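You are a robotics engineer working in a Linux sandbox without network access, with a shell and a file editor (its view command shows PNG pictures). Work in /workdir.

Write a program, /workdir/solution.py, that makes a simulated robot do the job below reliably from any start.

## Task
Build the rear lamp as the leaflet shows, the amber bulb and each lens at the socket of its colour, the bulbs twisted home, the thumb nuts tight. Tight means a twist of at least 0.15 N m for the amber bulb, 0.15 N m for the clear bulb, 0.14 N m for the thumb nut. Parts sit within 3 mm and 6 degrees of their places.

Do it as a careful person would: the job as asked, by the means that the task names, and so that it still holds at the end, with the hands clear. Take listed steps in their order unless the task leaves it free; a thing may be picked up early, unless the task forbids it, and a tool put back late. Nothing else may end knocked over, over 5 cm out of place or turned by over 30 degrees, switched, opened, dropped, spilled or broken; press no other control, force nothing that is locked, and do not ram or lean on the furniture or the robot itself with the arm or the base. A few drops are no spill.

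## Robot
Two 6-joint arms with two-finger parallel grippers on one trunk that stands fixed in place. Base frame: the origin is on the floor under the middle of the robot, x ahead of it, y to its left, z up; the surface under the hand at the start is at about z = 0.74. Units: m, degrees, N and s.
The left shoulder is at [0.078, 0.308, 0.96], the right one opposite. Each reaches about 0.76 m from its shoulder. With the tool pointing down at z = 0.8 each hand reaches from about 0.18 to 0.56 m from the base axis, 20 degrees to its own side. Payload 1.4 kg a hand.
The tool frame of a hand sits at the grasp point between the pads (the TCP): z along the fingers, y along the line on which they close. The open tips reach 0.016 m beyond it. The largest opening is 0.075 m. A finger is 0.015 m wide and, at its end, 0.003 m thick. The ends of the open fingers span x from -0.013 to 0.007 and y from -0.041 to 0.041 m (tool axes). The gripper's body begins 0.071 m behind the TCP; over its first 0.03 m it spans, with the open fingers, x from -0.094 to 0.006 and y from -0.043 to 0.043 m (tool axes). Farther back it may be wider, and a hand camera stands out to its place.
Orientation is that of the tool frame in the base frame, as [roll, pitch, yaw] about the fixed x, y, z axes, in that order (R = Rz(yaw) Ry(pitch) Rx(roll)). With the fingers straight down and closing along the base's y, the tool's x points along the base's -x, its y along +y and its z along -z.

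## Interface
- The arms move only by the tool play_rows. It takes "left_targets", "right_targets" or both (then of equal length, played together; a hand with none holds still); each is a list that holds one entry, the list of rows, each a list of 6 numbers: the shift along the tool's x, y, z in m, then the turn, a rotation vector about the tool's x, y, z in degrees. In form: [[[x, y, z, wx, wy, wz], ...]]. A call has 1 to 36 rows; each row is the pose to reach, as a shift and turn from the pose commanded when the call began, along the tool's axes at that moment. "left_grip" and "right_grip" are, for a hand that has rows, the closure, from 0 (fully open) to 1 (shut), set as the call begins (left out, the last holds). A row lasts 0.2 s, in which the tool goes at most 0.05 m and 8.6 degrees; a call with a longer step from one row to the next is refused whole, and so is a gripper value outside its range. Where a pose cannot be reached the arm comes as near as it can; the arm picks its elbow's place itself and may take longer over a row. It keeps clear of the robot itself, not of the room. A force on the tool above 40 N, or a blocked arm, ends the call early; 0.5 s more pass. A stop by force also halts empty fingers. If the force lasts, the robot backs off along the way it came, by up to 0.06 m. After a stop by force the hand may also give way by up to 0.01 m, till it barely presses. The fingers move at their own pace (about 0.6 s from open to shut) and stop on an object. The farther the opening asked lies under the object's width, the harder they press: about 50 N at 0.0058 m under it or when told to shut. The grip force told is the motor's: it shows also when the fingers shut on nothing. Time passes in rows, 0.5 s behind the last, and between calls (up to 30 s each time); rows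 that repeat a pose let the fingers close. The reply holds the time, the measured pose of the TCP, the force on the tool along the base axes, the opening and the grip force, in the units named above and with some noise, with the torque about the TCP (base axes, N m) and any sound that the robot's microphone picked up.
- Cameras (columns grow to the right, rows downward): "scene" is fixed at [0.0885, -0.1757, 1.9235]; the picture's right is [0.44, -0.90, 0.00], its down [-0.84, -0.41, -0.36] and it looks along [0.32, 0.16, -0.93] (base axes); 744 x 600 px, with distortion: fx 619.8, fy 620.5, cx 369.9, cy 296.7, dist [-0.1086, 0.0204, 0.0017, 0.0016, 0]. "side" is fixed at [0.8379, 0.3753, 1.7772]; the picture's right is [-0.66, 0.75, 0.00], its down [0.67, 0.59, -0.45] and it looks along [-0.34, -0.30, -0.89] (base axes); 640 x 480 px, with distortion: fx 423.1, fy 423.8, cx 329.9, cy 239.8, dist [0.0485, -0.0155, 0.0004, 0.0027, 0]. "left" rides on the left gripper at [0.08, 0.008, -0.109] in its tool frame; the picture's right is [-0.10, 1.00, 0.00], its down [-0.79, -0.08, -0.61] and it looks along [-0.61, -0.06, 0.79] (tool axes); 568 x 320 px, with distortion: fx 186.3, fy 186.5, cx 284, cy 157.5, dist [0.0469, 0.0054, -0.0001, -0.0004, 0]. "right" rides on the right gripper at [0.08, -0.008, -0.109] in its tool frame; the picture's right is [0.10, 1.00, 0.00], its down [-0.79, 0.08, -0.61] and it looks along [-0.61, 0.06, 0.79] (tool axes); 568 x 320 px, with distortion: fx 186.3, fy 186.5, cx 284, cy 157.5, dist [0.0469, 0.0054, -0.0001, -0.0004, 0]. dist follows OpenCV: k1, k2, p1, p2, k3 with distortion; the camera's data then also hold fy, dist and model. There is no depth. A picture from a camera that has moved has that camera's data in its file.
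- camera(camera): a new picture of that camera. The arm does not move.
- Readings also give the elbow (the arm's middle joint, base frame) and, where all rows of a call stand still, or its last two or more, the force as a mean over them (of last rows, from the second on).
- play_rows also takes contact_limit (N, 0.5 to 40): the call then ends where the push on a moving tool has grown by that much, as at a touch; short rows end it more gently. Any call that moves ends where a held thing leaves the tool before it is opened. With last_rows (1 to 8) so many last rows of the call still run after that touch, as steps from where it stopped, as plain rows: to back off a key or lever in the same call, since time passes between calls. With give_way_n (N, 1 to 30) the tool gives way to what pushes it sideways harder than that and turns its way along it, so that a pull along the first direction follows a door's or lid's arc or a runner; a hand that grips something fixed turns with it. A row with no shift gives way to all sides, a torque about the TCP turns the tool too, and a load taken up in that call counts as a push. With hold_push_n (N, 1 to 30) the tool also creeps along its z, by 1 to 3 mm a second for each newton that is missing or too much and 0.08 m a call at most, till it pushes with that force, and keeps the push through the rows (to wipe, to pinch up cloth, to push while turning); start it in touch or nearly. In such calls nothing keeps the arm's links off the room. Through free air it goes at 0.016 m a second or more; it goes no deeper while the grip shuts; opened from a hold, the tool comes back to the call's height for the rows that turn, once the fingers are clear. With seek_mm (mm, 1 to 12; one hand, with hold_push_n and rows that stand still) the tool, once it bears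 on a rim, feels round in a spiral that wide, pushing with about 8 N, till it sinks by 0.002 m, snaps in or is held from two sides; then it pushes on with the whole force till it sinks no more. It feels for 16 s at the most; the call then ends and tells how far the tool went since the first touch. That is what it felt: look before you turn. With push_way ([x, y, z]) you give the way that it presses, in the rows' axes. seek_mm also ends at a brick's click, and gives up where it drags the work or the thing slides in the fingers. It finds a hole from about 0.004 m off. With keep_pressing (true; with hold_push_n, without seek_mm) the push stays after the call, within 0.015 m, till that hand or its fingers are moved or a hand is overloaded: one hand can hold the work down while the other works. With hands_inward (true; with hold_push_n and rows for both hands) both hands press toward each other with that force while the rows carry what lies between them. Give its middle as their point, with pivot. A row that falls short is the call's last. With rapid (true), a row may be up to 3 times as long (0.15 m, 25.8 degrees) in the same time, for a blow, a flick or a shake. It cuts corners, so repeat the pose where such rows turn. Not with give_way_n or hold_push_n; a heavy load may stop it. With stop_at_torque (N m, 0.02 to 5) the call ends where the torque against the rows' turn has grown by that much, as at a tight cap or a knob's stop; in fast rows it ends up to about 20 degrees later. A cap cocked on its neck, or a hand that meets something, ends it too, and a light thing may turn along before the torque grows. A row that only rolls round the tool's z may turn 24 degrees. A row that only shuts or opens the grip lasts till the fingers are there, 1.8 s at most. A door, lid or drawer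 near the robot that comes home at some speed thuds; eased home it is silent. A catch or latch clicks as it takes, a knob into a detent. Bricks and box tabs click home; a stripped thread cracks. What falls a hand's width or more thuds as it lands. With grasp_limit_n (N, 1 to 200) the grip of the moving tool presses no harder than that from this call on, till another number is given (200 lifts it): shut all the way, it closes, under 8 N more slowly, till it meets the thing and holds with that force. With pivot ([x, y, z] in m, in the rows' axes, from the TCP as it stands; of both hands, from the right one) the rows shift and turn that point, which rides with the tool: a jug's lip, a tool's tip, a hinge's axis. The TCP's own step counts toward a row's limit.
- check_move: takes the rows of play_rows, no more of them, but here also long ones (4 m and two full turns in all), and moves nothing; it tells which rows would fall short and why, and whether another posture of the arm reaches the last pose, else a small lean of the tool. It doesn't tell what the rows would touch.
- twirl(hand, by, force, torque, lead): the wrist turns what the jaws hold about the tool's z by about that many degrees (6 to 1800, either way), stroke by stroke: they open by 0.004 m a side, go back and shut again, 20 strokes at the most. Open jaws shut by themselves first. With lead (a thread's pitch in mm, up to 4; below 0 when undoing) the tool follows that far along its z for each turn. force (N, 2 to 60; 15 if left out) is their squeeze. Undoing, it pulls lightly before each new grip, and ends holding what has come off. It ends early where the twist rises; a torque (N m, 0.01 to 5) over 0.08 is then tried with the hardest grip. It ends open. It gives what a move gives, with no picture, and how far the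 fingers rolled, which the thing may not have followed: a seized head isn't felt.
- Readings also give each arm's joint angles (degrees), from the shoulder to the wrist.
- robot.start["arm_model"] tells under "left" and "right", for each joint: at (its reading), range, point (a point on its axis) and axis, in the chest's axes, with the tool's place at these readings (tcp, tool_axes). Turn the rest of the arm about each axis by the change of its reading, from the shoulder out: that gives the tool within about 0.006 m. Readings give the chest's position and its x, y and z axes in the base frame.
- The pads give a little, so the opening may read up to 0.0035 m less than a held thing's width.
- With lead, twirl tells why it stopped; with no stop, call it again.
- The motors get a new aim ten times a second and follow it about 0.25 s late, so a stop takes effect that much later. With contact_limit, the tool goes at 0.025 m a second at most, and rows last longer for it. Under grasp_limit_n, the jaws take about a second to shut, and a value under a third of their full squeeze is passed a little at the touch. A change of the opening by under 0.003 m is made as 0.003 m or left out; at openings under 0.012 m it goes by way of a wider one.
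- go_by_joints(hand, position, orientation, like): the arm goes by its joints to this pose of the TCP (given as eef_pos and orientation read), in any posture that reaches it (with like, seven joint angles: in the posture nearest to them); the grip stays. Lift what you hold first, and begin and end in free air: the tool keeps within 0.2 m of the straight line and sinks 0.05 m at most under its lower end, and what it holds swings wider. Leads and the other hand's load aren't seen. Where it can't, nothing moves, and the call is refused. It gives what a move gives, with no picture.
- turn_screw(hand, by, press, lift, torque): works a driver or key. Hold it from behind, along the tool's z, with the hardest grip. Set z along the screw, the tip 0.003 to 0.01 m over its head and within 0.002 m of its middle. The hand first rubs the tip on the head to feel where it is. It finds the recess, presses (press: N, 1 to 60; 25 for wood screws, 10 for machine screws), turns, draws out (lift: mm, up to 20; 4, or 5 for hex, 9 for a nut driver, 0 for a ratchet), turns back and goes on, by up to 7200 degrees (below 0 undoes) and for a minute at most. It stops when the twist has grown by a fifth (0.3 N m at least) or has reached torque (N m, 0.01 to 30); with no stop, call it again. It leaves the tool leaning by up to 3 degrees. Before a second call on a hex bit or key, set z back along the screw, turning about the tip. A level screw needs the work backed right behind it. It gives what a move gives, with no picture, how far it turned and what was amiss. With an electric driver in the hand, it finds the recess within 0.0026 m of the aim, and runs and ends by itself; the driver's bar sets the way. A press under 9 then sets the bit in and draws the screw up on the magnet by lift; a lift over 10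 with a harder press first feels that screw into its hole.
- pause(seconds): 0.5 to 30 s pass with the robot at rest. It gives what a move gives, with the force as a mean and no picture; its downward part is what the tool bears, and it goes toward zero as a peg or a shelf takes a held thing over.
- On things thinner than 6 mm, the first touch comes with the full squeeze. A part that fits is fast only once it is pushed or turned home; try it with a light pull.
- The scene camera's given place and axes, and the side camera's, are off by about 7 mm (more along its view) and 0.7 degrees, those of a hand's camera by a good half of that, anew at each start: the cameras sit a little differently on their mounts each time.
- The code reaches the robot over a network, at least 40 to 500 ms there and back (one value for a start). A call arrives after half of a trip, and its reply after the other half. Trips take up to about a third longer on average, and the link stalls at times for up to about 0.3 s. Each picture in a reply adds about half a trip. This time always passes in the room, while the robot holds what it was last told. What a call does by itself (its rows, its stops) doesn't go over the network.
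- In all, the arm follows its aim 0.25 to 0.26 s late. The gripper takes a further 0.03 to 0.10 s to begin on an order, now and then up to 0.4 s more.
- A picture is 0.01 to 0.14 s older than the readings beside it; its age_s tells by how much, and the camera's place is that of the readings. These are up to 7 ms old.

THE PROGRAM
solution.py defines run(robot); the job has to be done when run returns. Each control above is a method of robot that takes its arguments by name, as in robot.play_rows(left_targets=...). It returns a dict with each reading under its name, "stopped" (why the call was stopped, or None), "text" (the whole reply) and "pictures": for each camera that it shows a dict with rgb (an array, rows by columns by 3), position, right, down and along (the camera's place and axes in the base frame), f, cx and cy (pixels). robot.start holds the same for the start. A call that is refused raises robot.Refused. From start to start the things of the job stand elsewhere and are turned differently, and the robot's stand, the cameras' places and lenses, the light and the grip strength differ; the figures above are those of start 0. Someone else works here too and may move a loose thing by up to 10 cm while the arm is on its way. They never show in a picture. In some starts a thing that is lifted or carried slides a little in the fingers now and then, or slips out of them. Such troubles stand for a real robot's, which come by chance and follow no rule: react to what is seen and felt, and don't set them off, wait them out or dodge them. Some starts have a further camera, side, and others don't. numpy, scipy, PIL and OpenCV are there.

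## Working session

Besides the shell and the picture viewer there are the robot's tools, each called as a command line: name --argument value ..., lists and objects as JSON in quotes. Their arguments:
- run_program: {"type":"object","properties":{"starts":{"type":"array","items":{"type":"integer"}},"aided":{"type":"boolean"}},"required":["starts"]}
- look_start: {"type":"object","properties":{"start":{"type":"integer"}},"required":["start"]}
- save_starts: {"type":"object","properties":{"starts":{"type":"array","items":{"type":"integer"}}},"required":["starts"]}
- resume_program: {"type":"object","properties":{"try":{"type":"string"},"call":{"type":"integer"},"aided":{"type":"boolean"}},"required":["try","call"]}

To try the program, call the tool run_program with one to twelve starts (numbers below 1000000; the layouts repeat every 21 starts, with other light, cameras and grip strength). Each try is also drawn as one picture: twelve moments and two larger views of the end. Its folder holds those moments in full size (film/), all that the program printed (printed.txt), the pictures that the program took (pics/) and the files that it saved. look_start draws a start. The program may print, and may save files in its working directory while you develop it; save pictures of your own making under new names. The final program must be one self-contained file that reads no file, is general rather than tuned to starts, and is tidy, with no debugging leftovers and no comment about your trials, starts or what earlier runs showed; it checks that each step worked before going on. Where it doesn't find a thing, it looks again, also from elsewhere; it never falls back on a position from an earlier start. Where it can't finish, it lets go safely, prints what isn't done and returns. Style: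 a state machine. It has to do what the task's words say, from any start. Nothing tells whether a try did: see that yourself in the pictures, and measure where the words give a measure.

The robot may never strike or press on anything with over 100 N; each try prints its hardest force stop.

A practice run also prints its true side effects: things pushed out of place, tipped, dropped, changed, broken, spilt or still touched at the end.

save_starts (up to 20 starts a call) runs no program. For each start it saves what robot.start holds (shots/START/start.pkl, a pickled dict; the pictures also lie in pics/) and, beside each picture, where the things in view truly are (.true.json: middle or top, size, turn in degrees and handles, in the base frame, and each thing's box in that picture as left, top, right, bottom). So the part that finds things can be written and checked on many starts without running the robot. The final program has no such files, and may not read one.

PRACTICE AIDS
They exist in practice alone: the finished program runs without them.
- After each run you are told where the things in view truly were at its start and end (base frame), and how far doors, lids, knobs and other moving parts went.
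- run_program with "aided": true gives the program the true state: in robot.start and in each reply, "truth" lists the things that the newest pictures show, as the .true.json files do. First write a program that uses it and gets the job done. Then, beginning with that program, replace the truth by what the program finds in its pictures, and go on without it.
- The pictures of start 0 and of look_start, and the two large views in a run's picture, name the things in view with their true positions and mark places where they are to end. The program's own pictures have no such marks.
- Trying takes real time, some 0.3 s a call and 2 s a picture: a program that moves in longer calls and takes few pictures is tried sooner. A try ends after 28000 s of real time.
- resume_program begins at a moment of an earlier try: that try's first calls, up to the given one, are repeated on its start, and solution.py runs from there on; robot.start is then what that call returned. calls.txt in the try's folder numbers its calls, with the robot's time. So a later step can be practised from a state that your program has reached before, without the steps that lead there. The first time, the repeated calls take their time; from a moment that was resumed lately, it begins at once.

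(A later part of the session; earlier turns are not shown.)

```bash
cd /workdir && wc -l src/*.py && ls runs | tail -5
```

```text
   170 src/p1_geom.py
   190 src/p2_shapes.py
   304 src/p3_vision.py
   277 src/p4_arm.py
    84 src/p4b_survey.py
   290 src/p5a_parts.py
   202 src/p5b_world.py
   174 src/p6a_plan.py
    99 src/p6b_drag.py
   260 src/p7_hands.py
   243 src/p8_job.py
  2293 total
033_start0
034_start0
035_start0
036_start0
037_start0
```

```bash
cd /workdir && cat src/p8_job.py
```

```text
# ---------------------------------------------------------------- the job as a state machine

State = enum.Enum("State", "START CALIBRATE SURVEY INSPECT CHOOSE HAUL FETCH FIT CHECK TURN RECOVER FINISH GIVE_UP END")


class Job:
    """Each state is the method of its name, and returns the next state."""
    MOST_SETBACKS, MOST_PULLS = 14, 9

    def __init__(self, robot):
        self.world = w = World(robot)
        self.hands = Hands(w)
        self.steps = [w.reflectors, w.bulbs, [w.seal], w.lenses, [w.bezel], w.nuts]
        self.parts = [part for step in self.steps for part in step]
        self.item, self.calibrated, self.housing_placed = None, False, False
        self.setbacks, self.pulls = 0, 0

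    def run(self):
        state = State.START
        while state is not State.END:
            state = self.step(state)

    def step(self, state):
        try:
            return getattr(self, state.name.lower())()
        except (Trouble, self.world.arms[0].robot.Refused) as trouble:
            print(f"{state.name.lower()}: {trouble}")
            self.setbacks += 1
            return State.RECOVER if self.setbacks <= self.MOST_SETBACKS else State.GIVE_UP

    def start(self):
        for arm in self.world.arms:
            self.hands.park(arm)
            if not any(self.world.learn_mount(arm) for _ in range(2)):
                print(f"the {arm.hand} camera's mount is taken as given")
        return State.CALIBRATE

    def calibrate(self):
        """Both hands look at the long parts from several sides, which tells how their joints are off."""
        w, hands = self.world, self.hands
        hands.park()
        long = [w.housing, w.seal, w.bezel]
        for camera in w.cameras:
            if any(item.status == Status.LOST for item in long):
                w.survey(camera)
        for arm in w.arms:
            seen = sorted((t for t in long if t.status > Status.LOST), key=lambda t: norm(t.middle() - ARM_BASE[arm.hand]))
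            hits = 0
            for item in sorted(seen[:2], key=lambda t: t is w.bezel):
                for distance, turn in ((0.16, 0), (0.12, rad(40) * SIDE[arm.hand] * (-1) ** hits)):
                    hands.view(item.middle(), distance, turn, [arm])
                    hits += w.observe(arm, w.picture(arm), item)
            if hits < 2:
                for item in long:
                    item.status = Status.LOST
                raise Trouble(f"the {arm.hand} camera did not find the long parts")
        w.rests = {plate: Rest(w.belief, plate) for plate in (w.seal, w.bezel) if plate.status > Status.LOST}
        self.calibrated = True
        hands.park()
        w.survey(w.cameras[0])
        return State.SURVEY

    def survey(self):
        """Looks for what is lost: with the fixed cameras, then with the hands from all over the bench."""
        w, hands = self.world, self.hands

        def missing():
            return any(item.status == Status.LOST for item in [w.housing] + self.parts)

        for camera in w.cameras:
            if missing():
                hands.park()
                w.survey(camera)
        front, right, left = w.edges
        for y, x in itertools.product(np.linspace(left - 0.15, right + 0.15, 4), (front + 0.1, front + 0.3)):
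            if missing():
                hands.view(np.array([x, y, BENCH]), 0.2)
                w.look(hands.arm)
                w.survey(hands.arm)
        if missing():
            w.false_hits.clear()
        return State.CHOOSE

    def inspect(self):
        """Takes a close look at a thing whose place is known only roughly, and at others like it nearby."""
        w, hands, item = self.world, self.hands, self.item
        for turn in rad([0, 50, -50]):
            hands.view(item.middle(), 0.06 + item.shape.radius / 2, turn)
            view = w.look(hands.arm)
            for other in [item] + [t for t in w.small_parts if t is not item]:
                if other is item or (other.status == Status.SPOTTED and view.shows(other.cloud()).all()
                                     and norm(other.middle() - view.T[:3, 3]) < 0.24):
                    w.identify(hands.arm, view, other)
            if item.status >= Status.KNOWN and (item is not w.housing or item.sockets):
                return State.CHOOSE
        if item in w.small_parts:
            w.false_hits.append((item.name, item.cloud()))
        item.status = Status.LOST
        return State.SURVEY

    def choose(self):
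        """Picks the first thing that is still to do, in the leaflet's order."""
        w = self.world
        if not self.calibrated:
            return State.CALIBRATE
        unsure = [item for item in [w.housing] + self.parts if item.status == Status.SPOTTED]
        if unsure:
            hand = (self.hands.arm or w.arms[0]).T[:3, 3]
            self.item = min(unsure, key=lambda item: (item is not w.housing, norm(item.middle() - hand)))
            return State.INSPECT
        step = next((step for step in self.steps if any(part.status < Status.DONE for part in step)), None)
        if step is None:
            return State.FINISH
        self.item = max((part for part in step if part.status < Status.DONE), key=lambda part: part.status)
        if Status.LOST in (w.housing.status, self.item.status):
            self.setbacks += 3
            return State.SURVEY if self.setbacks <= self.MOST_SETBACKS else State.GIVE_UP
        if self.item.status == Status.SEATED and not self.item.most_turn:
            return State.CHECK
        if not self.housing_placed:
            return State.HAUL
        return State.TURN if self.item.status == Status.SEATED else State.FETCH

    def haul(self):
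        """Makes one step of bringing the housing within easy reach: clears a part away, or pulls at a stud."""
        way, blockers = Haul(self.world).plan()
        if not way or self.pulls >= self.MOST_PULLS:
            self.housing_placed = True
            return State.CHOOSE
        swept = [at_places(HOUSING.cloud * 1.15, passed).reshape(-1, 3) for _, _, passed in way]
        if not blockers:
            self.pulls += 1
            self.hands.pull(*way[0][:2])
        elif not any(self.move_away(part, swept) for part in blockers):
            raise Trouble("the way of the housing cannot be cleared")
        return State.CHOOSE

    def move_away(self, part, keep_out, goal=None):
        way = Planner(self.world, part).relay(part, goal, keep_out)
        if way and self.hands.pick_up(part, way):
            self.hands.set_down(way.goal)
        return way is not None

    def fetch(self):
        """Picks up the handiest part of this step; if none can go straight to its seat, first puts one elsewhere."""
        w = self.world
        step = next(step for step in self.steps if self.item in step)
        tasks = [(part, x, part.over_seat(w.housing, (part.aim + part.entered) / 2, x))
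                 for part in step if part.status == Status.KNOWN for x in w.seats(part)]
        best, limit = None, 16
        for part, x, goal in tasks:
            way = Planner(w, part).transfer(part, part.T, goal, limit)
            if way:
                best, limit = (part, x, way), way.cost
        if best:
            self.item, self.item.seat_x, way = best
            return State.FIT if self.hands.pick_up(self.item, way) else State.CHOOSE
        if any(self.move_away(part, [], goal) for part, _, goal in tasks) or any(self.clear_for(*task) for task in tasks):
            return State.CHOOSE
        self.housing_placed = False
        raise Trouble(f"there is no way to bring the {self.item.name} to its seat")

    def clear_for(self, part, _, goal):
        """Moves a small part away that keeps the hand from this one, or from its seat."""
        w = self.world
        others = [t for t in w.small_parts if t is not part and t.status == Status.KNOWN]
        planner = Planner(w, part, *others)
        way = planner.transfer(part, part.T, goal) or planner.relay(part, goal)
        if way is None:
            return False
        hand = apply(part.T @ way.spin @ way.grip.tool, gripper_cloud(round(part.opening / MM)))
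        keep_out = [hand[hand[:, 2] < BENCH + 0.07], part.cloud(), apply(way.goal, part.shape.cloud * 2)]
        floor = Floor(keep_out)
        near = sorted(others, key=lambda t: floor.room(t.cloud()).min())
        return any(self.move_away(t, keep_out) for t in near if floor.room(t.cloud()).min() < 0.02)

    def fit(self):
        self.hands.fit()
        return State.CHOOSE

    def check(self):
        """Looks whether a part that was let go sits in its seat; one that hangs is rubbed in."""
        w, hands, part = self.world, self.hands, self.item
        for turn in rad([0, 40, -40, 0]):
            hands.view(part.middle(), 0.06 + part.shape.radius / 3, turn, hands.arm and [hands.arm])
            w.housing.loosen(spread(0.5, 0.02, 0.02, 0.2))
            view = hands.expect(w.housing)
            seated = w.sight(hands.arm, view, part)
            astray = w.sight(hands.arm, view, part, Stance(part.T, spread(3, 8, 6, 2), 0))
            if seated.good(max(0.55, astray.fit - 0.15)) and part.distance_to(seated.T) < SEAT_TOLERANCE:
                w.take_in(hands.arm, view, part, seated)
                w.tick_off(part)
                return State.CHOOSE
            if part.presses and astray.good() and SEAT_TOLERANCE < part.distance_to(astray.T) < 0.03:
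                hands.rub_in(part, astray.T)
                w.housing.loosen(spread(2, 0.02, 0.02, 1))
        w.unseat(part)
        raise Trouble(f"the {part.name} is not seated")

    def turn(self):
        w, part = self.world, self.item
        stroke = Planner(w, part).stroke(part, pose(p=part.over_seat(w.housing, 0)[:3, 3]))
        if stroke is None:
            self.housing_placed = False
            raise Trouble(f"no hand can turn the {part.name}")
        self.hands.turn_home(part, *stroke)
        return State.CHOOSE

    def recover(self):
        """Frees the hand and lifts it. What it held is put down, or is looked for where it fell."""
        w, hands, arm = self.world, self.hands, self.hands.arm
        if arm:
            part = arm.held
            if part and arm.width < arm.held_width / 2:
                part.put(part.resting(part.T[:3, :3], *part.middle()[:2]), spread(8, 1, 1, 3))
                part.status, arm.held = Status.SPOTTED, None
            elif not part:
                arm.open(min(arm.width + 14 * MM, OPENING))
            if arm.T[2, 3] < BENCH + 0.13:
                hands.rise()
            if arm.held:
                hands.put_aside()
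        w.housing.loosen(spread(2, 0.02, 0.02, 1))
        return State.CHOOSE

    def finish(self):
        self.hands.park()
        print("The lamp is built.")
        return State.END

    def give_up(self):
        arm = self.hands.arm
        for action in (self.recover, lambda: arm and arm.open(OPENING), self.hands.park):
            try:
                action()
            except (Trouble, self.world.arms[0].robot.Refused) as trouble:
                print(f"give up: {trouble}")
        print("Not done:", ", ".join(part.name for part in self.parts if part.status < Status.DONE))
        return State.END


def run(robot):
    Job(robot).run()
```

```bash
cd /workdir && cat src/p7_hands.py
```

```text
# ---------------------------------------------------------------- what the hands do

PARKED_SWING = rad(90)
SLIDE = spread(4, 4, 8, 4)
TIGHT, SNUG, RUBBING = 0.27, 0.19, 0.08


class Hands:
    """The skills. One arm at a time is out over the bench; the other waits at the side."""

    def __init__(self, world):
        self.world, self.arm = world, None

    def park(self, arm=None):
        arm, self.arm = arm or self.arm, None
        if arm:
            way = Planner(self.world, arm.held).route(arm, np.r_[arm.q[0], FOLDED[1:]])
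            arm.travel(way + [np.r_[SIDE[arm.hand] * PARKED_SWING, FOLDED[1:]]], 0.22)

    def go(self, arm, T, opening=None):
        goal = arm.reading_for(T)
        if np.isnan(goal).any():
            raise Trouble(f"the {arm.hand} arm cannot reach that far")
        if arm is not self.arm:
            self.park()
            self.arm = arm
            arm.travel([np.r_[np.clip(goal[0], -rad(45), rad(45)), FOLDED[1:]]], 0.22)
        if opening is not None and abs(arm.width - opening) > 2 * MM:
            arm.open(opening)
        arm.travel(Planner(self.world, arm.held).route(arm, goal), 0.12 if arm.held else 0.2)

    def rise(self, height=0.05):
        arm = self.arm
        if np.isnan(arm.reading_for(shift(z=height) @ arm.T)).any():
            arm.travel([arm.q + RAISE * height / 0.08], 0.06)
        else:
            arm.glide(shift(z=height) @ arm.T, free=False)

    def view(self, point, distance, turn=0.0, arms=None):
        """Brings a camera, with open fingers, to where it sees a point well."""
        self.go(*Planner(self.world).viewpoint(point, distance, turn, arms), OPENING)

    def expect(self, item):
        """Looks at a thing that has to be in view, and gives the picture."""
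        item.loosen(spread(0.4, 0.02, 0.02, 0.15))
        view = self.world.look(self.arm, item)
        if not self.world.identify(self.arm, view, item):
            item.status = Status.SPOTTED
            raise Trouble(f"the {item.name} is not where it was")
        return view

    def see_held(self, view):
        part = self.arm.held
        self.world.observe(self.arm, view, part, [Stance(part.T, SLIDE, 0.15)])

    # Carrying

    def pick_up(self, part, way):
        """Tells whether the part is held; it is left alone if it turns out to lie otherwise than planned for."""
        arm = way.arm

        def tool(height=0.0):
            return shift(z=height) @ part.T @ way.spin @ way.grip.tool

        planned = tool()
        self.go(arm, tool(0.05), part.opening)
        for height in (0.022, 0.0):
            self.expect(part)
            change = gap(planned, tool())
            if norm(change[:3]) > 8 * MM or norm(change[3:]) > rad(10):
                self.rise(0.03)
                return False
            arm.glide(tool(height), 0.04, free=height > 0)
        part.status = Status.SPOTTED
        arm.settle(tool(), 2 * MM, 2.5 * MM)
        if gap(tool(), arm.T)[2] > 6 * MM:
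            raise Trouble(f"the fingers did not get down to the {part.name}")
        arm.shut(part.force)
        if not part.widths[0] < arm.width < part.widths[1]:
            raise Trouble(f"the grip on the {part.name} is {arm.width / MM:.0f} mm wide")
        local = inv(arm.T) @ part.T @ way.spin
        local[1, 3] -= apply(local, way.grip.tool[:3, 3])[1]
        part.put(arm.T @ local, part.in_hand, arm)
        part.status, arm.held, arm.held_width = Status.KNOWN, part, arm.width
        self.rise()
        self.see_held(self.world.picture(arm))
        return True

    def end_spin(self, goal):
        """The spin in which the held part can best be brought to a pose."""
        arm, part = self.arm, self.arm.held
        planner = Planner(self.world, part, lenient=True)
        cost, i = planner.cheapest(arm, goal @ part.spins @ inv(part.local), part.release)
        return part.spins[i] if cost < np.inf else None

    def let_go(self, T, cov, parent=None):
        part = self.arm.held
        part.put(T, cov, parent)
        self.arm.open(part.release)
        self.rise()

    def set_down(self, goal):
        arm, part, spin = self.arm, self.arm.held, self.end_spin(goal)
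        if spin is None:
            raise Trouble(f"there is no way to put the {part.name} down")
        self.go(arm, shift(z=0.04) @ goal @ spin @ inv(part.local))
        self.see_held(self.world.look(arm))
        arm.glide(shift(z=-2 * MM) @ goal @ spin @ inv(part.local), 0.04, free=False)
        part.status = Status.SPOTTED
        self.let_go(shift(*gap(goal @ spin, part.T)[:2]) @ goal, spread(2.5, 0.3, 0.3, 3))
        self.world.identify(arm, self.world.look(arm, part), part)

    def put_aside(self):
        """Puts the held part down: a plate on its rest, any other at a free spot clear of the housing."""
        part, housing = self.arm.held, self.world.housing
        if isinstance(part, Plate):
            goals = [self.world.rests[part].T @ shift(z=part.raised)]
        else:
            around = apply(housing.T, box((-200, 200), (-90, 90), (0, 0)))
            spots = Planner(self.world, part).free_spots(part, [around])
            spots.sort(key=lambda spot: spot[0] + 5 * norm(spot[1] - part.middle()[:2]))
            goals = [T for _, (x, y) in spots for T in part.set_downs(x, y)]
        self.set_down(next((T for T in goals if self.end_spin(T) is not None), goals[0]))

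    def stir(self, T, radius):
        """Slides the tool round a pose in a spiral, out and in again."""
        a = np.linspace(0, 8 * np.pi, 33)[1:]
        r = radius * np.minimum(np.minimum(a / (5 * np.pi), 1), (8 * np.pi - a) / np.pi)
        self.arm.follow([self.arm.reading_for(shift(x, y) @ T) for x, y in zip(r * np.cos(a), r * np.sin(a))], free=False)

    def fit(self):
        """Lowers the held part into its seat, and lets go."""
        arm, part, housing = self.arm, self.arm.held, self.world.housing
        spin = self.end_spin(part.over_seat(housing, (part.aim + part.entered) / 2))
        if spin is None:
            raise Trouble(f"there is no way to bring the {part.name} to its seat")

        def tool(height):
            return part.over_seat(housing, height) @ spin @ inv(part.local)

        def entered():
            return apply(inv(housing.T), part.T[:3, 3])[2] < part.entered

        self.go(arm, tool(part.hover + 0.035))
        self.see_held(self.expect(housing))
        for _ in range(3):
            arm.glide(tool(part.hover), 0.04)
            self.see_held(self.world.look(arm))
            arm.settle(tool(part.hover), 0.9 * MM)
            arm.sink(tool(part.aim)[2, 3])
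            if not entered():
                self.stir(tool(part.aim), 4 * MM)
            housing.loosen(spread(1, 0.02, 0.02, 0.4))
            if entered():
                break
            self.rise(part.hover - part.entered)
        else:
            raise Trouble(f"the {part.name} does not go in")
        part.status, part.turned = Status.SEATED, 0.0
        self.let_go(part.over_seat(housing, part.seat), part.in_seat, housing)

    def rub_in(self, part, hanging):
        """Presses with the shut fingertips on the highest point of a hanging part, and stirs it."""
        point = apply(part.T, max(part.presses, key=lambda p: apply(hanging, p)[2]))
        poses = np.array([pinch_above(point + UP * 2 * MM, pitch, yaw)
                          for pitch in (0, 15, 30) for yaw in rad(np.arange(0, 360, 15))])
        planner = Planner(self.world, part)
        (cost, i), arm = min(((planner.cheapest(arm, poses, 0), arm) for arm in self.world.arms), key=lambda way: way[0])
        if cost < np.inf:
            self.go(arm, shift(z=0.04) @ poses[i], 0)
            self.expect(self.world.housing)
            arm.glide(shift(z=-3 * MM) @ poses[i], 0.03, free=False)
            self.stir(shift(z=-3 * MM) @ poses[i], 4 * MM)
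            self.rise()

    # Turning

    def turn_home(self, part, arm, pitch, first, last):
        """Turns a bulb or a nut clockwise, stroke by stroke, until it is tight."""
        housing = self.world.housing

        def tool(yaw):
            return pose(p=part.over_seat(housing, 0)[:3, 3]) @ part.turn_grip(pitch, yaw)

        def swing(start, end, free):
            count = int(np.ceil(abs(end - start) / rad(7.5)))
            arm.follow([arm.reading_for(tool(yaw)) for yaw in np.linspace(start, end, count + 1)[1:]], free)

        first = min(first, (first + last) / 2 + rad(part.most_turn) / 4)
        self.go(arm, shift(z=0.05) @ tool(first), part.turn_opening)
        self.expect(housing)
        arm.glide(tool(first), 0.04)
        for stroke in itertools.takewhile(lambda _: part.turned <= part.most_turn, itertools.count()):
            if stroke % 3 == 0:
                self.expect(housing)
            yaw, torque, snug = first - rad(7), 0.0, 0
            swing(first, yaw, True)
            idle = arm.moment[2]
            arm.shut(50)
            if not part.widths[0] < arm.width < part.widths[1]:
                self.world.unseat(part)
                raise Trouble(f"the {part.name} is not in its seat")
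            while yaw > last and torque < TIGHT and snug < 4:
                step = 4 if torque > RUBBING else np.clip(part.easy_turn - part.turned, 14, 75)
                step = min(rad(step), yaw - last + 1e-6)
                swing(yaw, yaw - step, False)
                yaw, part.turned, torque = yaw - step, part.turned + deg(step), arm.moment[2] - idle
                snug = snug + 1 if torque > SNUG else 0
            arm.open(part.turn_opening)
            housing.loosen(spread(1, 0.02, 0.02, 0.4 if torque < RUBBING else 3))
            if torque >= TIGHT or snug >= 4:
                self.world.tick_off(part)
                return self.rise()
            swing(yaw, first, True)
        self.world.unseat(part)
        raise Trouble(f"the {part.name} does not get tight")

    # Hauling the housing

    def pull(self, stud, pull):
        """Pinches a stud and draws the housing along the bench by it."""
        world, housing = self.world, self.world.housing
        planner = Planner(world, housing)
        height = 44 * MM if world.bezel.parent is housing else 36 * MM
        steps = [shift(*pull * t) for t in np.linspace(0, 1, 5)]

        def tool(pitch, yaw):
            return pinch_above(apply(housing.T, (stud, 0, height)), pitch, yaw)

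        options = []
        for arm, pitch, turn in itertools.product(world.arms, range(0, 56, 5), rad([0, -30, 30])):
            yaw = heading(apply(housing.T, (stud, 0, 0)) + np.r_[pull / 2, 0] - ARM_BASE[arm.hand]) + turn
            poses = np.array(steps) @ tool(pitch, yaw)
            cost = planner.strain(arm, poses).max() + (pitch / 35) ** 2 + abs(turn)
            options.append((cost + max(planner.crowding(T, 0.02) for T in poses) if cost < 9 else np.inf, arm, pitch, yaw))
        cost, arm, pitch, yaw = min(options, key=lambda option: option[0])
        if cost == np.inf:
            raise Trouble("no hand can pull the housing")
        before = housing.T
        self.go(arm, shift(z=0.05) @ tool(pitch, yaw), 36 * MM)
        self.expect(housing)
        if norm(gap(before, housing.T)[:2]) > 0.01:
            return
        arm.glide(tool(pitch, yaw), 0.04, free=False)
        arm.shut(20)
        if not 2 * MM < arm.width < 22 * MM:
            raise Trouble("the fingers missed the stud")
        start, held = tool(pitch, yaw), arm.T
        housing.status = Status.SPOTTED
        try:
            arm.glide(steps[-1] @ start, 0.05, free=False)
            short = pull - gap(held, arm.T)[:2]
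            if 6 * MM < norm(short) < 0.03:
                arm.glide(shift(*short) @ steps[-1] @ start, 0.04, free=False)
        finally:
            housing.put(on_bench(*trailed(place_of(housing.T), stud, gap(held, arm.T)[:2])), spread(6, 0.3, 0.1, 4))
        arm.open(30 * MM)
        self.rise()
```

```bash
cd /workdir && cat src/p1_geom.py src/p2_shapes.py
```

```text
"""Builds the rear lamp: reflectors, bulbs, seal, lenses, bezel and thumb nuts, in the leaflet's order."""
import collections
import enum
import functools
import itertools

import cv2
import numpy as np
from scipy.ndimage import map_coordinates
from scipy.spatial.transform import Rotation

# ---------------------------------------------------------------- geometry

MM = 0.001
BENCH = 0.74
UP = np.array([0.0, 0.0, 1.0])
rad, deg, norm = np.radians, np.degrees, np.linalg.norm


def rot(v):
    return cv2.Rodrigues(np.asarray(v, float))[0]


def rotvec(R):
    return Rotation.from_matrix(R).as_rotvec()


def rot_x(a):
    c, s = np.cos(a), np.sin(a)
    return np.array([[1, 0, 0], [0, c, -s], [0, s, c]])


def rot_y(a):
    c, s = np.cos(a), np.sin(a)
    return np.array([[c, 0, s], [0, 1, 0], [-s, 0, c]])


def rot_z(a):
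    c, s = np.cos(a), np.sin(a)
    return np.array([[c, -s, 0], [s, c, 0], [0, 0, 1]])


def pose(R=np.eye(3), p=(0, 0, 0)):
    T = np.eye(4)
    T[:3, :3], T[:3, 3] = R, p
    return T


def shift(x=0.0, y=0.0, z=0.0):
    return pose(p=(x, y, z))


def on_bench(x, y, yaw=0.0, height=0.0):
    return pose(rot_z(yaw), (x, y, BENCH + height))


def inv(T):
    return pose(T[:3, :3].T, -T[:3, :3].T @ T[:3, 3])


def apply(T, P):
    return np.asarray(P, float) @ T[:3, :3].T + T[:3, 3]


def at_places(P, places):
    """The points P of a thing on the bench, for each row x, y, yaw of places."""
    x, y, yaw = np.moveaxis(places[..., None], -2, 0)
    c, s = np.cos(yaw), np.sin(yaw)
    return np.stack([x + c * P[:, 0] - s * P[:, 1], y + s * P[:, 0] + c * P[:, 1], 0 * x + BENCH + P[:, 2]], -1)


def moved(T, d):
    """T shifted by d[:3] and turned about its own origin by d[3:], both in base axes."""
    out = T.copy()
    out[..., :3, :3], out[..., :3, 3] = rot(d[3:]) @ T[..., :3, :3], T[..., :3, 3] + d[:3]
    return out


def gap(A, B):
    """The d for which moved(A, d) is B."""
    return np.r_[B[:3, 3] - A[:3, 3], rotvec(B[:3, :3] @ A[:3, :3].T)]


def lever(r):
    """Carries a small shift and turn to a point that lies r from its centre."""
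    A = np.eye(6)
    A[:3, 3:] = [[0, r[2], -r[1]], [-r[2], 0, r[0]], [r[1], -r[0], 0]]
    return A


def unit(v):
    return v / (norm(v, axis=-1, keepdims=True) + 1e-12)


def heading(v):
    return np.arctan2(v[1], v[0])


def wrap(a):
    return (a + np.pi) % (2 * np.pi) - np.pi


def ramp(x, low, high):
    return np.clip((x - low) / (high - low), 0, 1)


def tilt_of(T):
    return np.arccos(np.clip(T[2, 2], -1, 1))


def spread(xy, z, tilt, yaw):
    """Covariance of a pose from its standard deviations in mm and degrees."""
    return np.diag(np.r_[xy * MM, xy * MM, z * MM, rad([tilt, tilt, yaw])] ** 2)


def box(xs, ys, zs, step=1000):
    """Points on the faces of a box that is given in mm."""
    axes = [np.linspace(a, b, int(np.ceil((b - a) / step)) + 1) for a, b in (xs, ys, zs)]
    P = np.array(list(itertools.product(*axes)))
    return P[((P == P.min(0)) | (P == P.max(0))).any(1)] * MM


# ---------------------------------------------------------------- kinematics

HANDS = ("left", "right")
SIDE = {"left": 1, "right": -1}
ARM_BASE = {hand: np.array([0.06, 0.3 * SIDE[hand], 0.96]) for hand in HANDS}
SHOULDER, UPPER_ARM, FOREARM, WRIST, ELBOW_BEND = 0.02, 0.264, 0.25224, 0.074, rad(13.763)
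WRIST_TO_TCP = np.array([0.044, 0.0, 0.1663])
JOINT_LOW = rad([-145, -85, 21, -85, -85, -115])
JOINT_HIGH = rad([145, 115, 170, 86, 85, 115])
OPENING = 0.075


def forward(hand, q):
    """Nominal tool pose, and the places of shoulder, elbow and both wrist joints."""
    R = rot_z(q[0])
    shoulder = ARM_BASE[hand] + R[:, 0] * SHOULDER
    elbow = shoulder + (R @ rot_y(q[1]))[:, 2] * UPPER_ARM
    pitch = elbow + (R @ rot_y(q[1] + q[2] - ELBOW_BEND))[:, 2] * FOREARM
    R = R @ rot_y(q[1] + q[2] + q[3])
    wrist = pitch + R[:, 2] * WRIST
    R = R @ rot_x(q[4]) @ rot_z(q[5])
    return pose(R, wrist + R @ WRIST_TO_TCP), (shoulder, elbow, pitch, wrist)


def inverse(hand, T):
    """Nominal joint angles for a tool pose, or for a stack of them; NaN beyond the arm's length."""
    R = T[..., :3, :3]
    w = T[..., :3, 3] - R @ WRIST_TO_TCP - ARM_BASE[hand]
    swing = np.arctan2(w[..., 1], w[..., 0])
    c, s = np.cos(swing)[..., None], np.sin(swing)[..., None]
    ahead, across = c * R[..., 0, :] + s * R[..., 1, :], c * R[..., 1, :] - s * R[..., 0, :]
    pitch = np.arctan2(ahead[..., 2], R[..., 2, 2]) % (2 * np.pi)
    x = np.hypot(w[..., 0], w[..., 1]) - SHOULDER - WRIST * np.sin(pitch)
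    z = w[..., 2] - WRIST * np.cos(pitch)
    c = (x * x + z * z - UPPER_ARM ** 2 - FOREARM ** 2) / (2 * UPPER_ARM * FOREARM)
    bend = np.arccos(np.where(np.abs(c) <= 1, c, np.nan))
    lift = np.arctan2(x, z) - np.arctan2(FOREARM * np.sin(bend), UPPER_ARM + FOREARM * c)
    elbow = bend + ELBOW_BEND
    return np.stack([swing, lift, elbow, pitch - lift - elbow, np.arcsin(np.clip(-across[..., 2], -1, 1)),
                     np.arctan2(across[..., 0], across[..., 1])], -1)


def pointing_down(yaw, lean=0.0, towards=0.0):
    """Tool axes with the camera looking along yaw, and the fingers leant by lean towards a heading."""
    axis = np.array([np.sin(towards), -np.cos(towards), 0.0])
    return rot(axis * lean) @ rot_z(yaw) @ np.diag([-1.0, 1.0, -1.0])


# ---------------------------------------------------------------- shapes

# How the inside of an edge differs from its outside in a picture, and in which of a view's channels that may show.
DARK, BRIGHT, BLUE, WARM, SHINY, ANY = range(6)
CHANNELS = {DARK: [0], BRIGHT: [1], BLUE: [2], WARM: [3], SHINY: [1, 2], ANY: [4, 5, 6]}


def edge_set(points, steps, outward, tone):
    """Rows of: point, step along the edge, direction out of the material, tone."""
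    return np.c_[points, steps, outward, np.full(len(points), tone)]


def circle(r, z, tone, x=0.0, inward=False):
    n = int(np.clip(2 * np.pi * r / (2 * MM), 16, 64))
    a = np.arange(n) * 2 * np.pi / n
    out = np.c_[np.cos(a), np.sin(a), 0 * a]
    return edge_set(out * r + (x, 0, z), np.cross(UP, out) * 2 * np.pi * r / n, -out if inward else out, tone)


class Lathe:
    """A solid of revolution about z; its profile, and that of its bore, is rows of radius and height in mm."""
    hides = True

    def __init__(self, profile, tone=None, rings=(), bore=None):
        self.r, self.z = np.array(profile, float).T * MM
        self.tone, self.bore = tone, bore and np.array(bore).T[::-1] * MM
        self.rings = [circle(r * MM, z * MM, t, inward=inward) for r, z, t, inward in rings]
        self.centre = np.array([0, 0, (self.z[0] + self.z[-1]) / 2])
        self.radius = np.hypot(self.r.max(), np.ptp(self.z) / 2)
        self.cloud = np.vstack([circle(r, z, 0)[::2, :3] for r, z in zip(self.r, self.z)])

    def distance(self, P):
        z, r = P[..., 2], np.hypot(P[..., 0], P[..., 1])
        side = r - np.interp(z, self.z, self.r)
        if self.bore is not None:
            side = np.maximum(side, np.interp(z, *self.bore) - r)
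        return np.maximum(side, np.maximum(self.z[0] - z, z - self.z[-1]))

    def edges(self, eye):
        return np.vstack(self.rings + (self.silhouette(eye) if self.tone is not None else []) + [np.zeros((0, 10))])

    def silhouette(self, eye):
        faces = np.vstack([(0, -1), unit(np.c_[np.diff(self.z), -np.diff(self.r)]), (0, 1)])
        found = []
        for i, (r, z) in enumerate(zip(self.r, self.z)):
            below, above = faces[i], faces[i + 1]
            if below[0] * above[1] - below[1] * above[0] > 0:
                E = circle(r, z, self.tone)
                sight = np.c_[E[:, 6:8] @ eye[:2] - r, np.full(len(E), eye[2] - z)]
                mean = unit(below + above)
                E[:, 6:9] = E[:, 6:9] * mean[0] + UP * mean[1]
                found.append(E[(sight @ below) * (sight @ above) < 0])
            if i + 1 < len(self.r) and above[0] > 0.05:
                c = (r - above[1] * (eye[2] - z) / above[0]) / (norm(eye[:2]) + 1e-9)
                for a in heading(eye) + np.arccos(c) * np.array([1, -1]) if abs(c) < 1 else ():
                    out = np.array([np.cos(a), np.sin(a), 0])
                    span = out * (self.r[i + 1] - r) + UP * (self.z[i + 1] - z)
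                    n = int(np.ceil(norm(span) / (2 * MM)))
                    points = out * r + UP * z + np.outer((np.arange(n) + 0.5) / n, span)
                    normal = out * above[0] + UP * above[1]
                    found.append(edge_set(points, np.tile(span / n, (n, 1)), np.tile(normal, (n, 1)), self.tone))
        return found


class Slab:
    """A plate with round corners and round holes along its length (mm). Its outline is seen at its
    top edge or, where the wall faces the eye, at its foot; a mirroring wall shows only the height seen_at."""

    def __init__(self, length, width, corner, height, tone=None, holes=(), fillet=0, seen_at=None):
        self.half = np.array([length, width]) / 2 * MM
        self.corner, self.height, self.fillet, self.hides = corner * MM, height * MM, fillet * MM, True
        self.levels = (0, self.height) if seen_at is None else (seen_at * MM, seen_at * MM)
        self.holes = [(x * MM, r * MM) for x, r, _ in holes]
        self.centre = np.array([0, 0, self.height / 2])
        self.radius = norm(np.r_[self.half, self.height / 2])
        rim = self.outline(0 if tone is None else tone)
        self.cloud = np.vstack([rim[::3, :3], rim[::3, :3] + UP * self.height])
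        self.rim = np.vstack([rim[:0 if tone is None else None]]
                             + [circle(r * MM, 0, t, x * MM, True) for x, r, t in holes if t is not None])

    def outline(self, tone):
        arc = circle(self.corner, 0, tone)
        arc = arc[np.abs(arc[:, 6:8]).min(1) > 0.01]
        arc[:, :2] += np.sign(arc[:, 6:8]) * (self.half - self.corner)
        found = [arc]
        for axis, sign in itertools.product((0, 1), (1, -1)):
            span = 2 * (self.half[axis] - self.corner)
            n = int(np.ceil(span / (4 * MM)))
            along, out = np.eye(3)[axis], sign * np.eye(3)[1 - axis]
            points = np.outer((np.arange(n) + 0.5) / n - 0.5, along * span) + out * self.half[1 - axis]
            found.append(edge_set(points, np.tile(along * span / n, (n, 1)), np.tile(out, (n, 1)), tone))
        return np.vstack(found)

    def distance(self, P):
        d = np.abs(P[..., :2]) - (self.half - self.corner)
        side = norm(np.maximum(d, 0), axis=-1) + np.minimum(d.max(-1), 0) - self.corner
        for x, r in self.holes:
            side = np.maximum(side, r - np.hypot(P[..., 0] - x, P[..., 1]))
        return np.maximum(side, np.maximum(-P[..., 2], P[..., 2] - self.height))

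    def edges(self, eye):
        E = self.rim.copy()
        out, up = unit(np.c_[((eye - E[:, :3]) * E[:, 6:9]).sum(1), np.full(len(E), eye[2])]).T
        E[:, 2] = np.where(out > 0, *self.levels) + self.fillet * (np.sign(out) - out)
        E[:, :3] += E[:, 6:9] * self.fillet * (up - 1)[:, None]
        return E


PITCH, STUD_X = 74, 138
SOCKETS, STUDS = np.array([-PITCH, 0, PITCH]) * MM, np.array([-STUD_X, STUD_X]) * MM
GLOBE = 37 * MM


def openings(r, tone, stud_r=None, stud_tone=None):
    return ([(x, r, tone) for x in (-PITCH, 0, PITCH)]
            + [(x, stud_r, stud_tone) for x in (-STUD_X, STUD_X) if stud_r])


def lens_shape(tone):
    return Lathe([(33, 0), (33, 3), (29, 3.1), (27, 27), (24, 28), (23, 32), (17, 35), (6, 38)], tone)


def bulb_shape(tone):
    return Lathe([(7.5, 0), (7.5, 18), (7.7, 21), (9.6, 27), (12.2, 32.5), (13, 37), (12.3, 41.2), (10.2, 45),
                  (7, 48), (3, 49.7)], tone)


HOUSING = Slab(306, 80, 25, 30, DARK, openings(22, None), fillet=3)
SOCKET = Lathe([(11, 0), (11, 26.5)], rings=[(11.1, 26.5, BRIGHT, False), (7.5, 26.5, BRIGHT, True)])
STUD = Lathe([(3, 33), (3, 47.5), (2, 49)], BRIGHT)
GLAND = Slab(16, 14, 2, 20)
REFLECTOR = Lathe([(15, 0), (22, 22.9), (26.8, 23), (26.8, 32)], bore=[(11.5, 0), (19, 23), (23.5, 32)],
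                  rings=[(24.2, 31.3, BRIGHT, True), (26.8, 31.3, SHINY, False)])
SEAL = Slab(306, 80, 25, 2, BLUE, openings(27.2, BLUE, 7, BLUE))
BEZEL = Slab(306, 80, 25, 6, ANY, openings(30.2, ANY, 4), seen_at=4.5)
LENS = {"amber": lens_shape(WARM), "red": lens_shape(WARM), "clear": lens_shape(ANY)}
BULB = {"amber": bulb_shape(WARM), "clear": bulb_shape(ANY)}
NUT = Lathe([(7.8, 0), (7.8, 2.95), (9.7, 3), (9.7, 13), (8.5, 14)], DARK)
BULB_BLOCK = Slab(170, 40, 4, 16, WARM, [(x, 8.5, DARK) for x in (-55, 0, 55)])
REFLECTOR_BLOCK = Slab(236, 50, 6, 8, WARM)
PEG = Lathe([(11, 8), (11, 14)])
REST_SPINE, REST_BAR = Slab(244, 30, 1, 8), Slab(9, 88, 1, 17)
LEAFLET_FOOT, LEAFLET_SHEET = Slab(4, 440, 1, 2), Slab(315, 440, 1, 2)

# A finger, level by level from its tip: z, the x of its sloping back, and its thickness (mm).
FINGER = np.array([(16, -7, 2.2), (8, -13, 3.8), (0, -19, 6), (-10, -28, 8.5), (-20, -38, 11), (-30, -47, 14.5),
                   (-40, -57, 18.5), (-50, -72, 24), (-58, -94, 28), (-71, -94, 28)]) * MM
FINGER_FRONT = 6.5 * MM
TIP = np.array([(FINGER_FRONT, 0, FINGER[0, 0]), (FINGER[0, 1], 0, FINGER[0, 0])])


def finger_corners(width, sign):
    return np.array([[(x, sign * (width / 2 + t), z) for x in (FINGER_FRONT, back) for t in (0, thick)]
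                     for z, back, thick in FINGER])


@functools.cache
def gripper_cloud(millimetres):
    """Points on fingers, body and camera in the tool frame, at an opening."""
    camera = pose(rot_y(-np.arctan2(0.61, 0.79)), (0.08, 0, -0.109))
    points = [box((-94, 6), (-45, 45), (-101, -71), 15), box((-74, -14), (-30, 30), (-170, -110), 20),
              apply(camera, box((-10, 10), (-26, 26), (-21, 0), 11)), box((0, 60), (-10, 10), (-135, -120), 20)]
    for z in np.r_[16:-12:-4, -12:-72:-10] * MM:
        back, thick = (np.interp(-z, -FINGER[:, 0], FINGER[:, k]) for k in (1, 2))
        xs = np.linspace(back, FINGER_FRONT, 4 if z > -0.02 else 7)
        points.append([(x, sign * (millimetres * MM / 2 + t), z) for x in xs for t in (0, thick) for sign in (1, -1)])
    return np.vstack(points)


class Fingers:
    """The outline that the open fingers show to their own camera, in the tool frame: up the outer edge, over the
    tip and down the inner edge, as x, distance from the pad's face and z (mm)."""
    CORNERS = np.array([(6.5, 15.1, -30), (6.5, 7.5, -12), (6.5, 5.1, 1.1), (6.5, 2.8, 14), (5.2, 3.2, 16.5),
                        (6.9, 0, 14.1), (-3.3, 0, 14.7), (-13, 0.5, 8), (-28, 1.1, -10), (-47, 2.6, -30)]) * MM
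    hides = False

    def __init__(self):
        found = []
        for sign in (1, -1):
            for i, (a, b) in enumerate(itertools.pairwise((self.CORNERS + (0, OPENING / 2, 0)) * (1, sign, 1))):
                n = int(np.ceil(norm(b - a) / (2 * MM)))
                out = (1, 0, 1) if i == 4 else (0, sign if i < 4 else -sign, 0)
                points = a + np.outer((np.arange(n) + 0.5) / n, b - a)
                found.append(edge_set(points, np.tile((b - a) / n, (n, 1)), np.tile(out, (n, 1)), DARK))
        self.outline = np.vstack(found)

    def edges(self, eye):
        return self.outline
```

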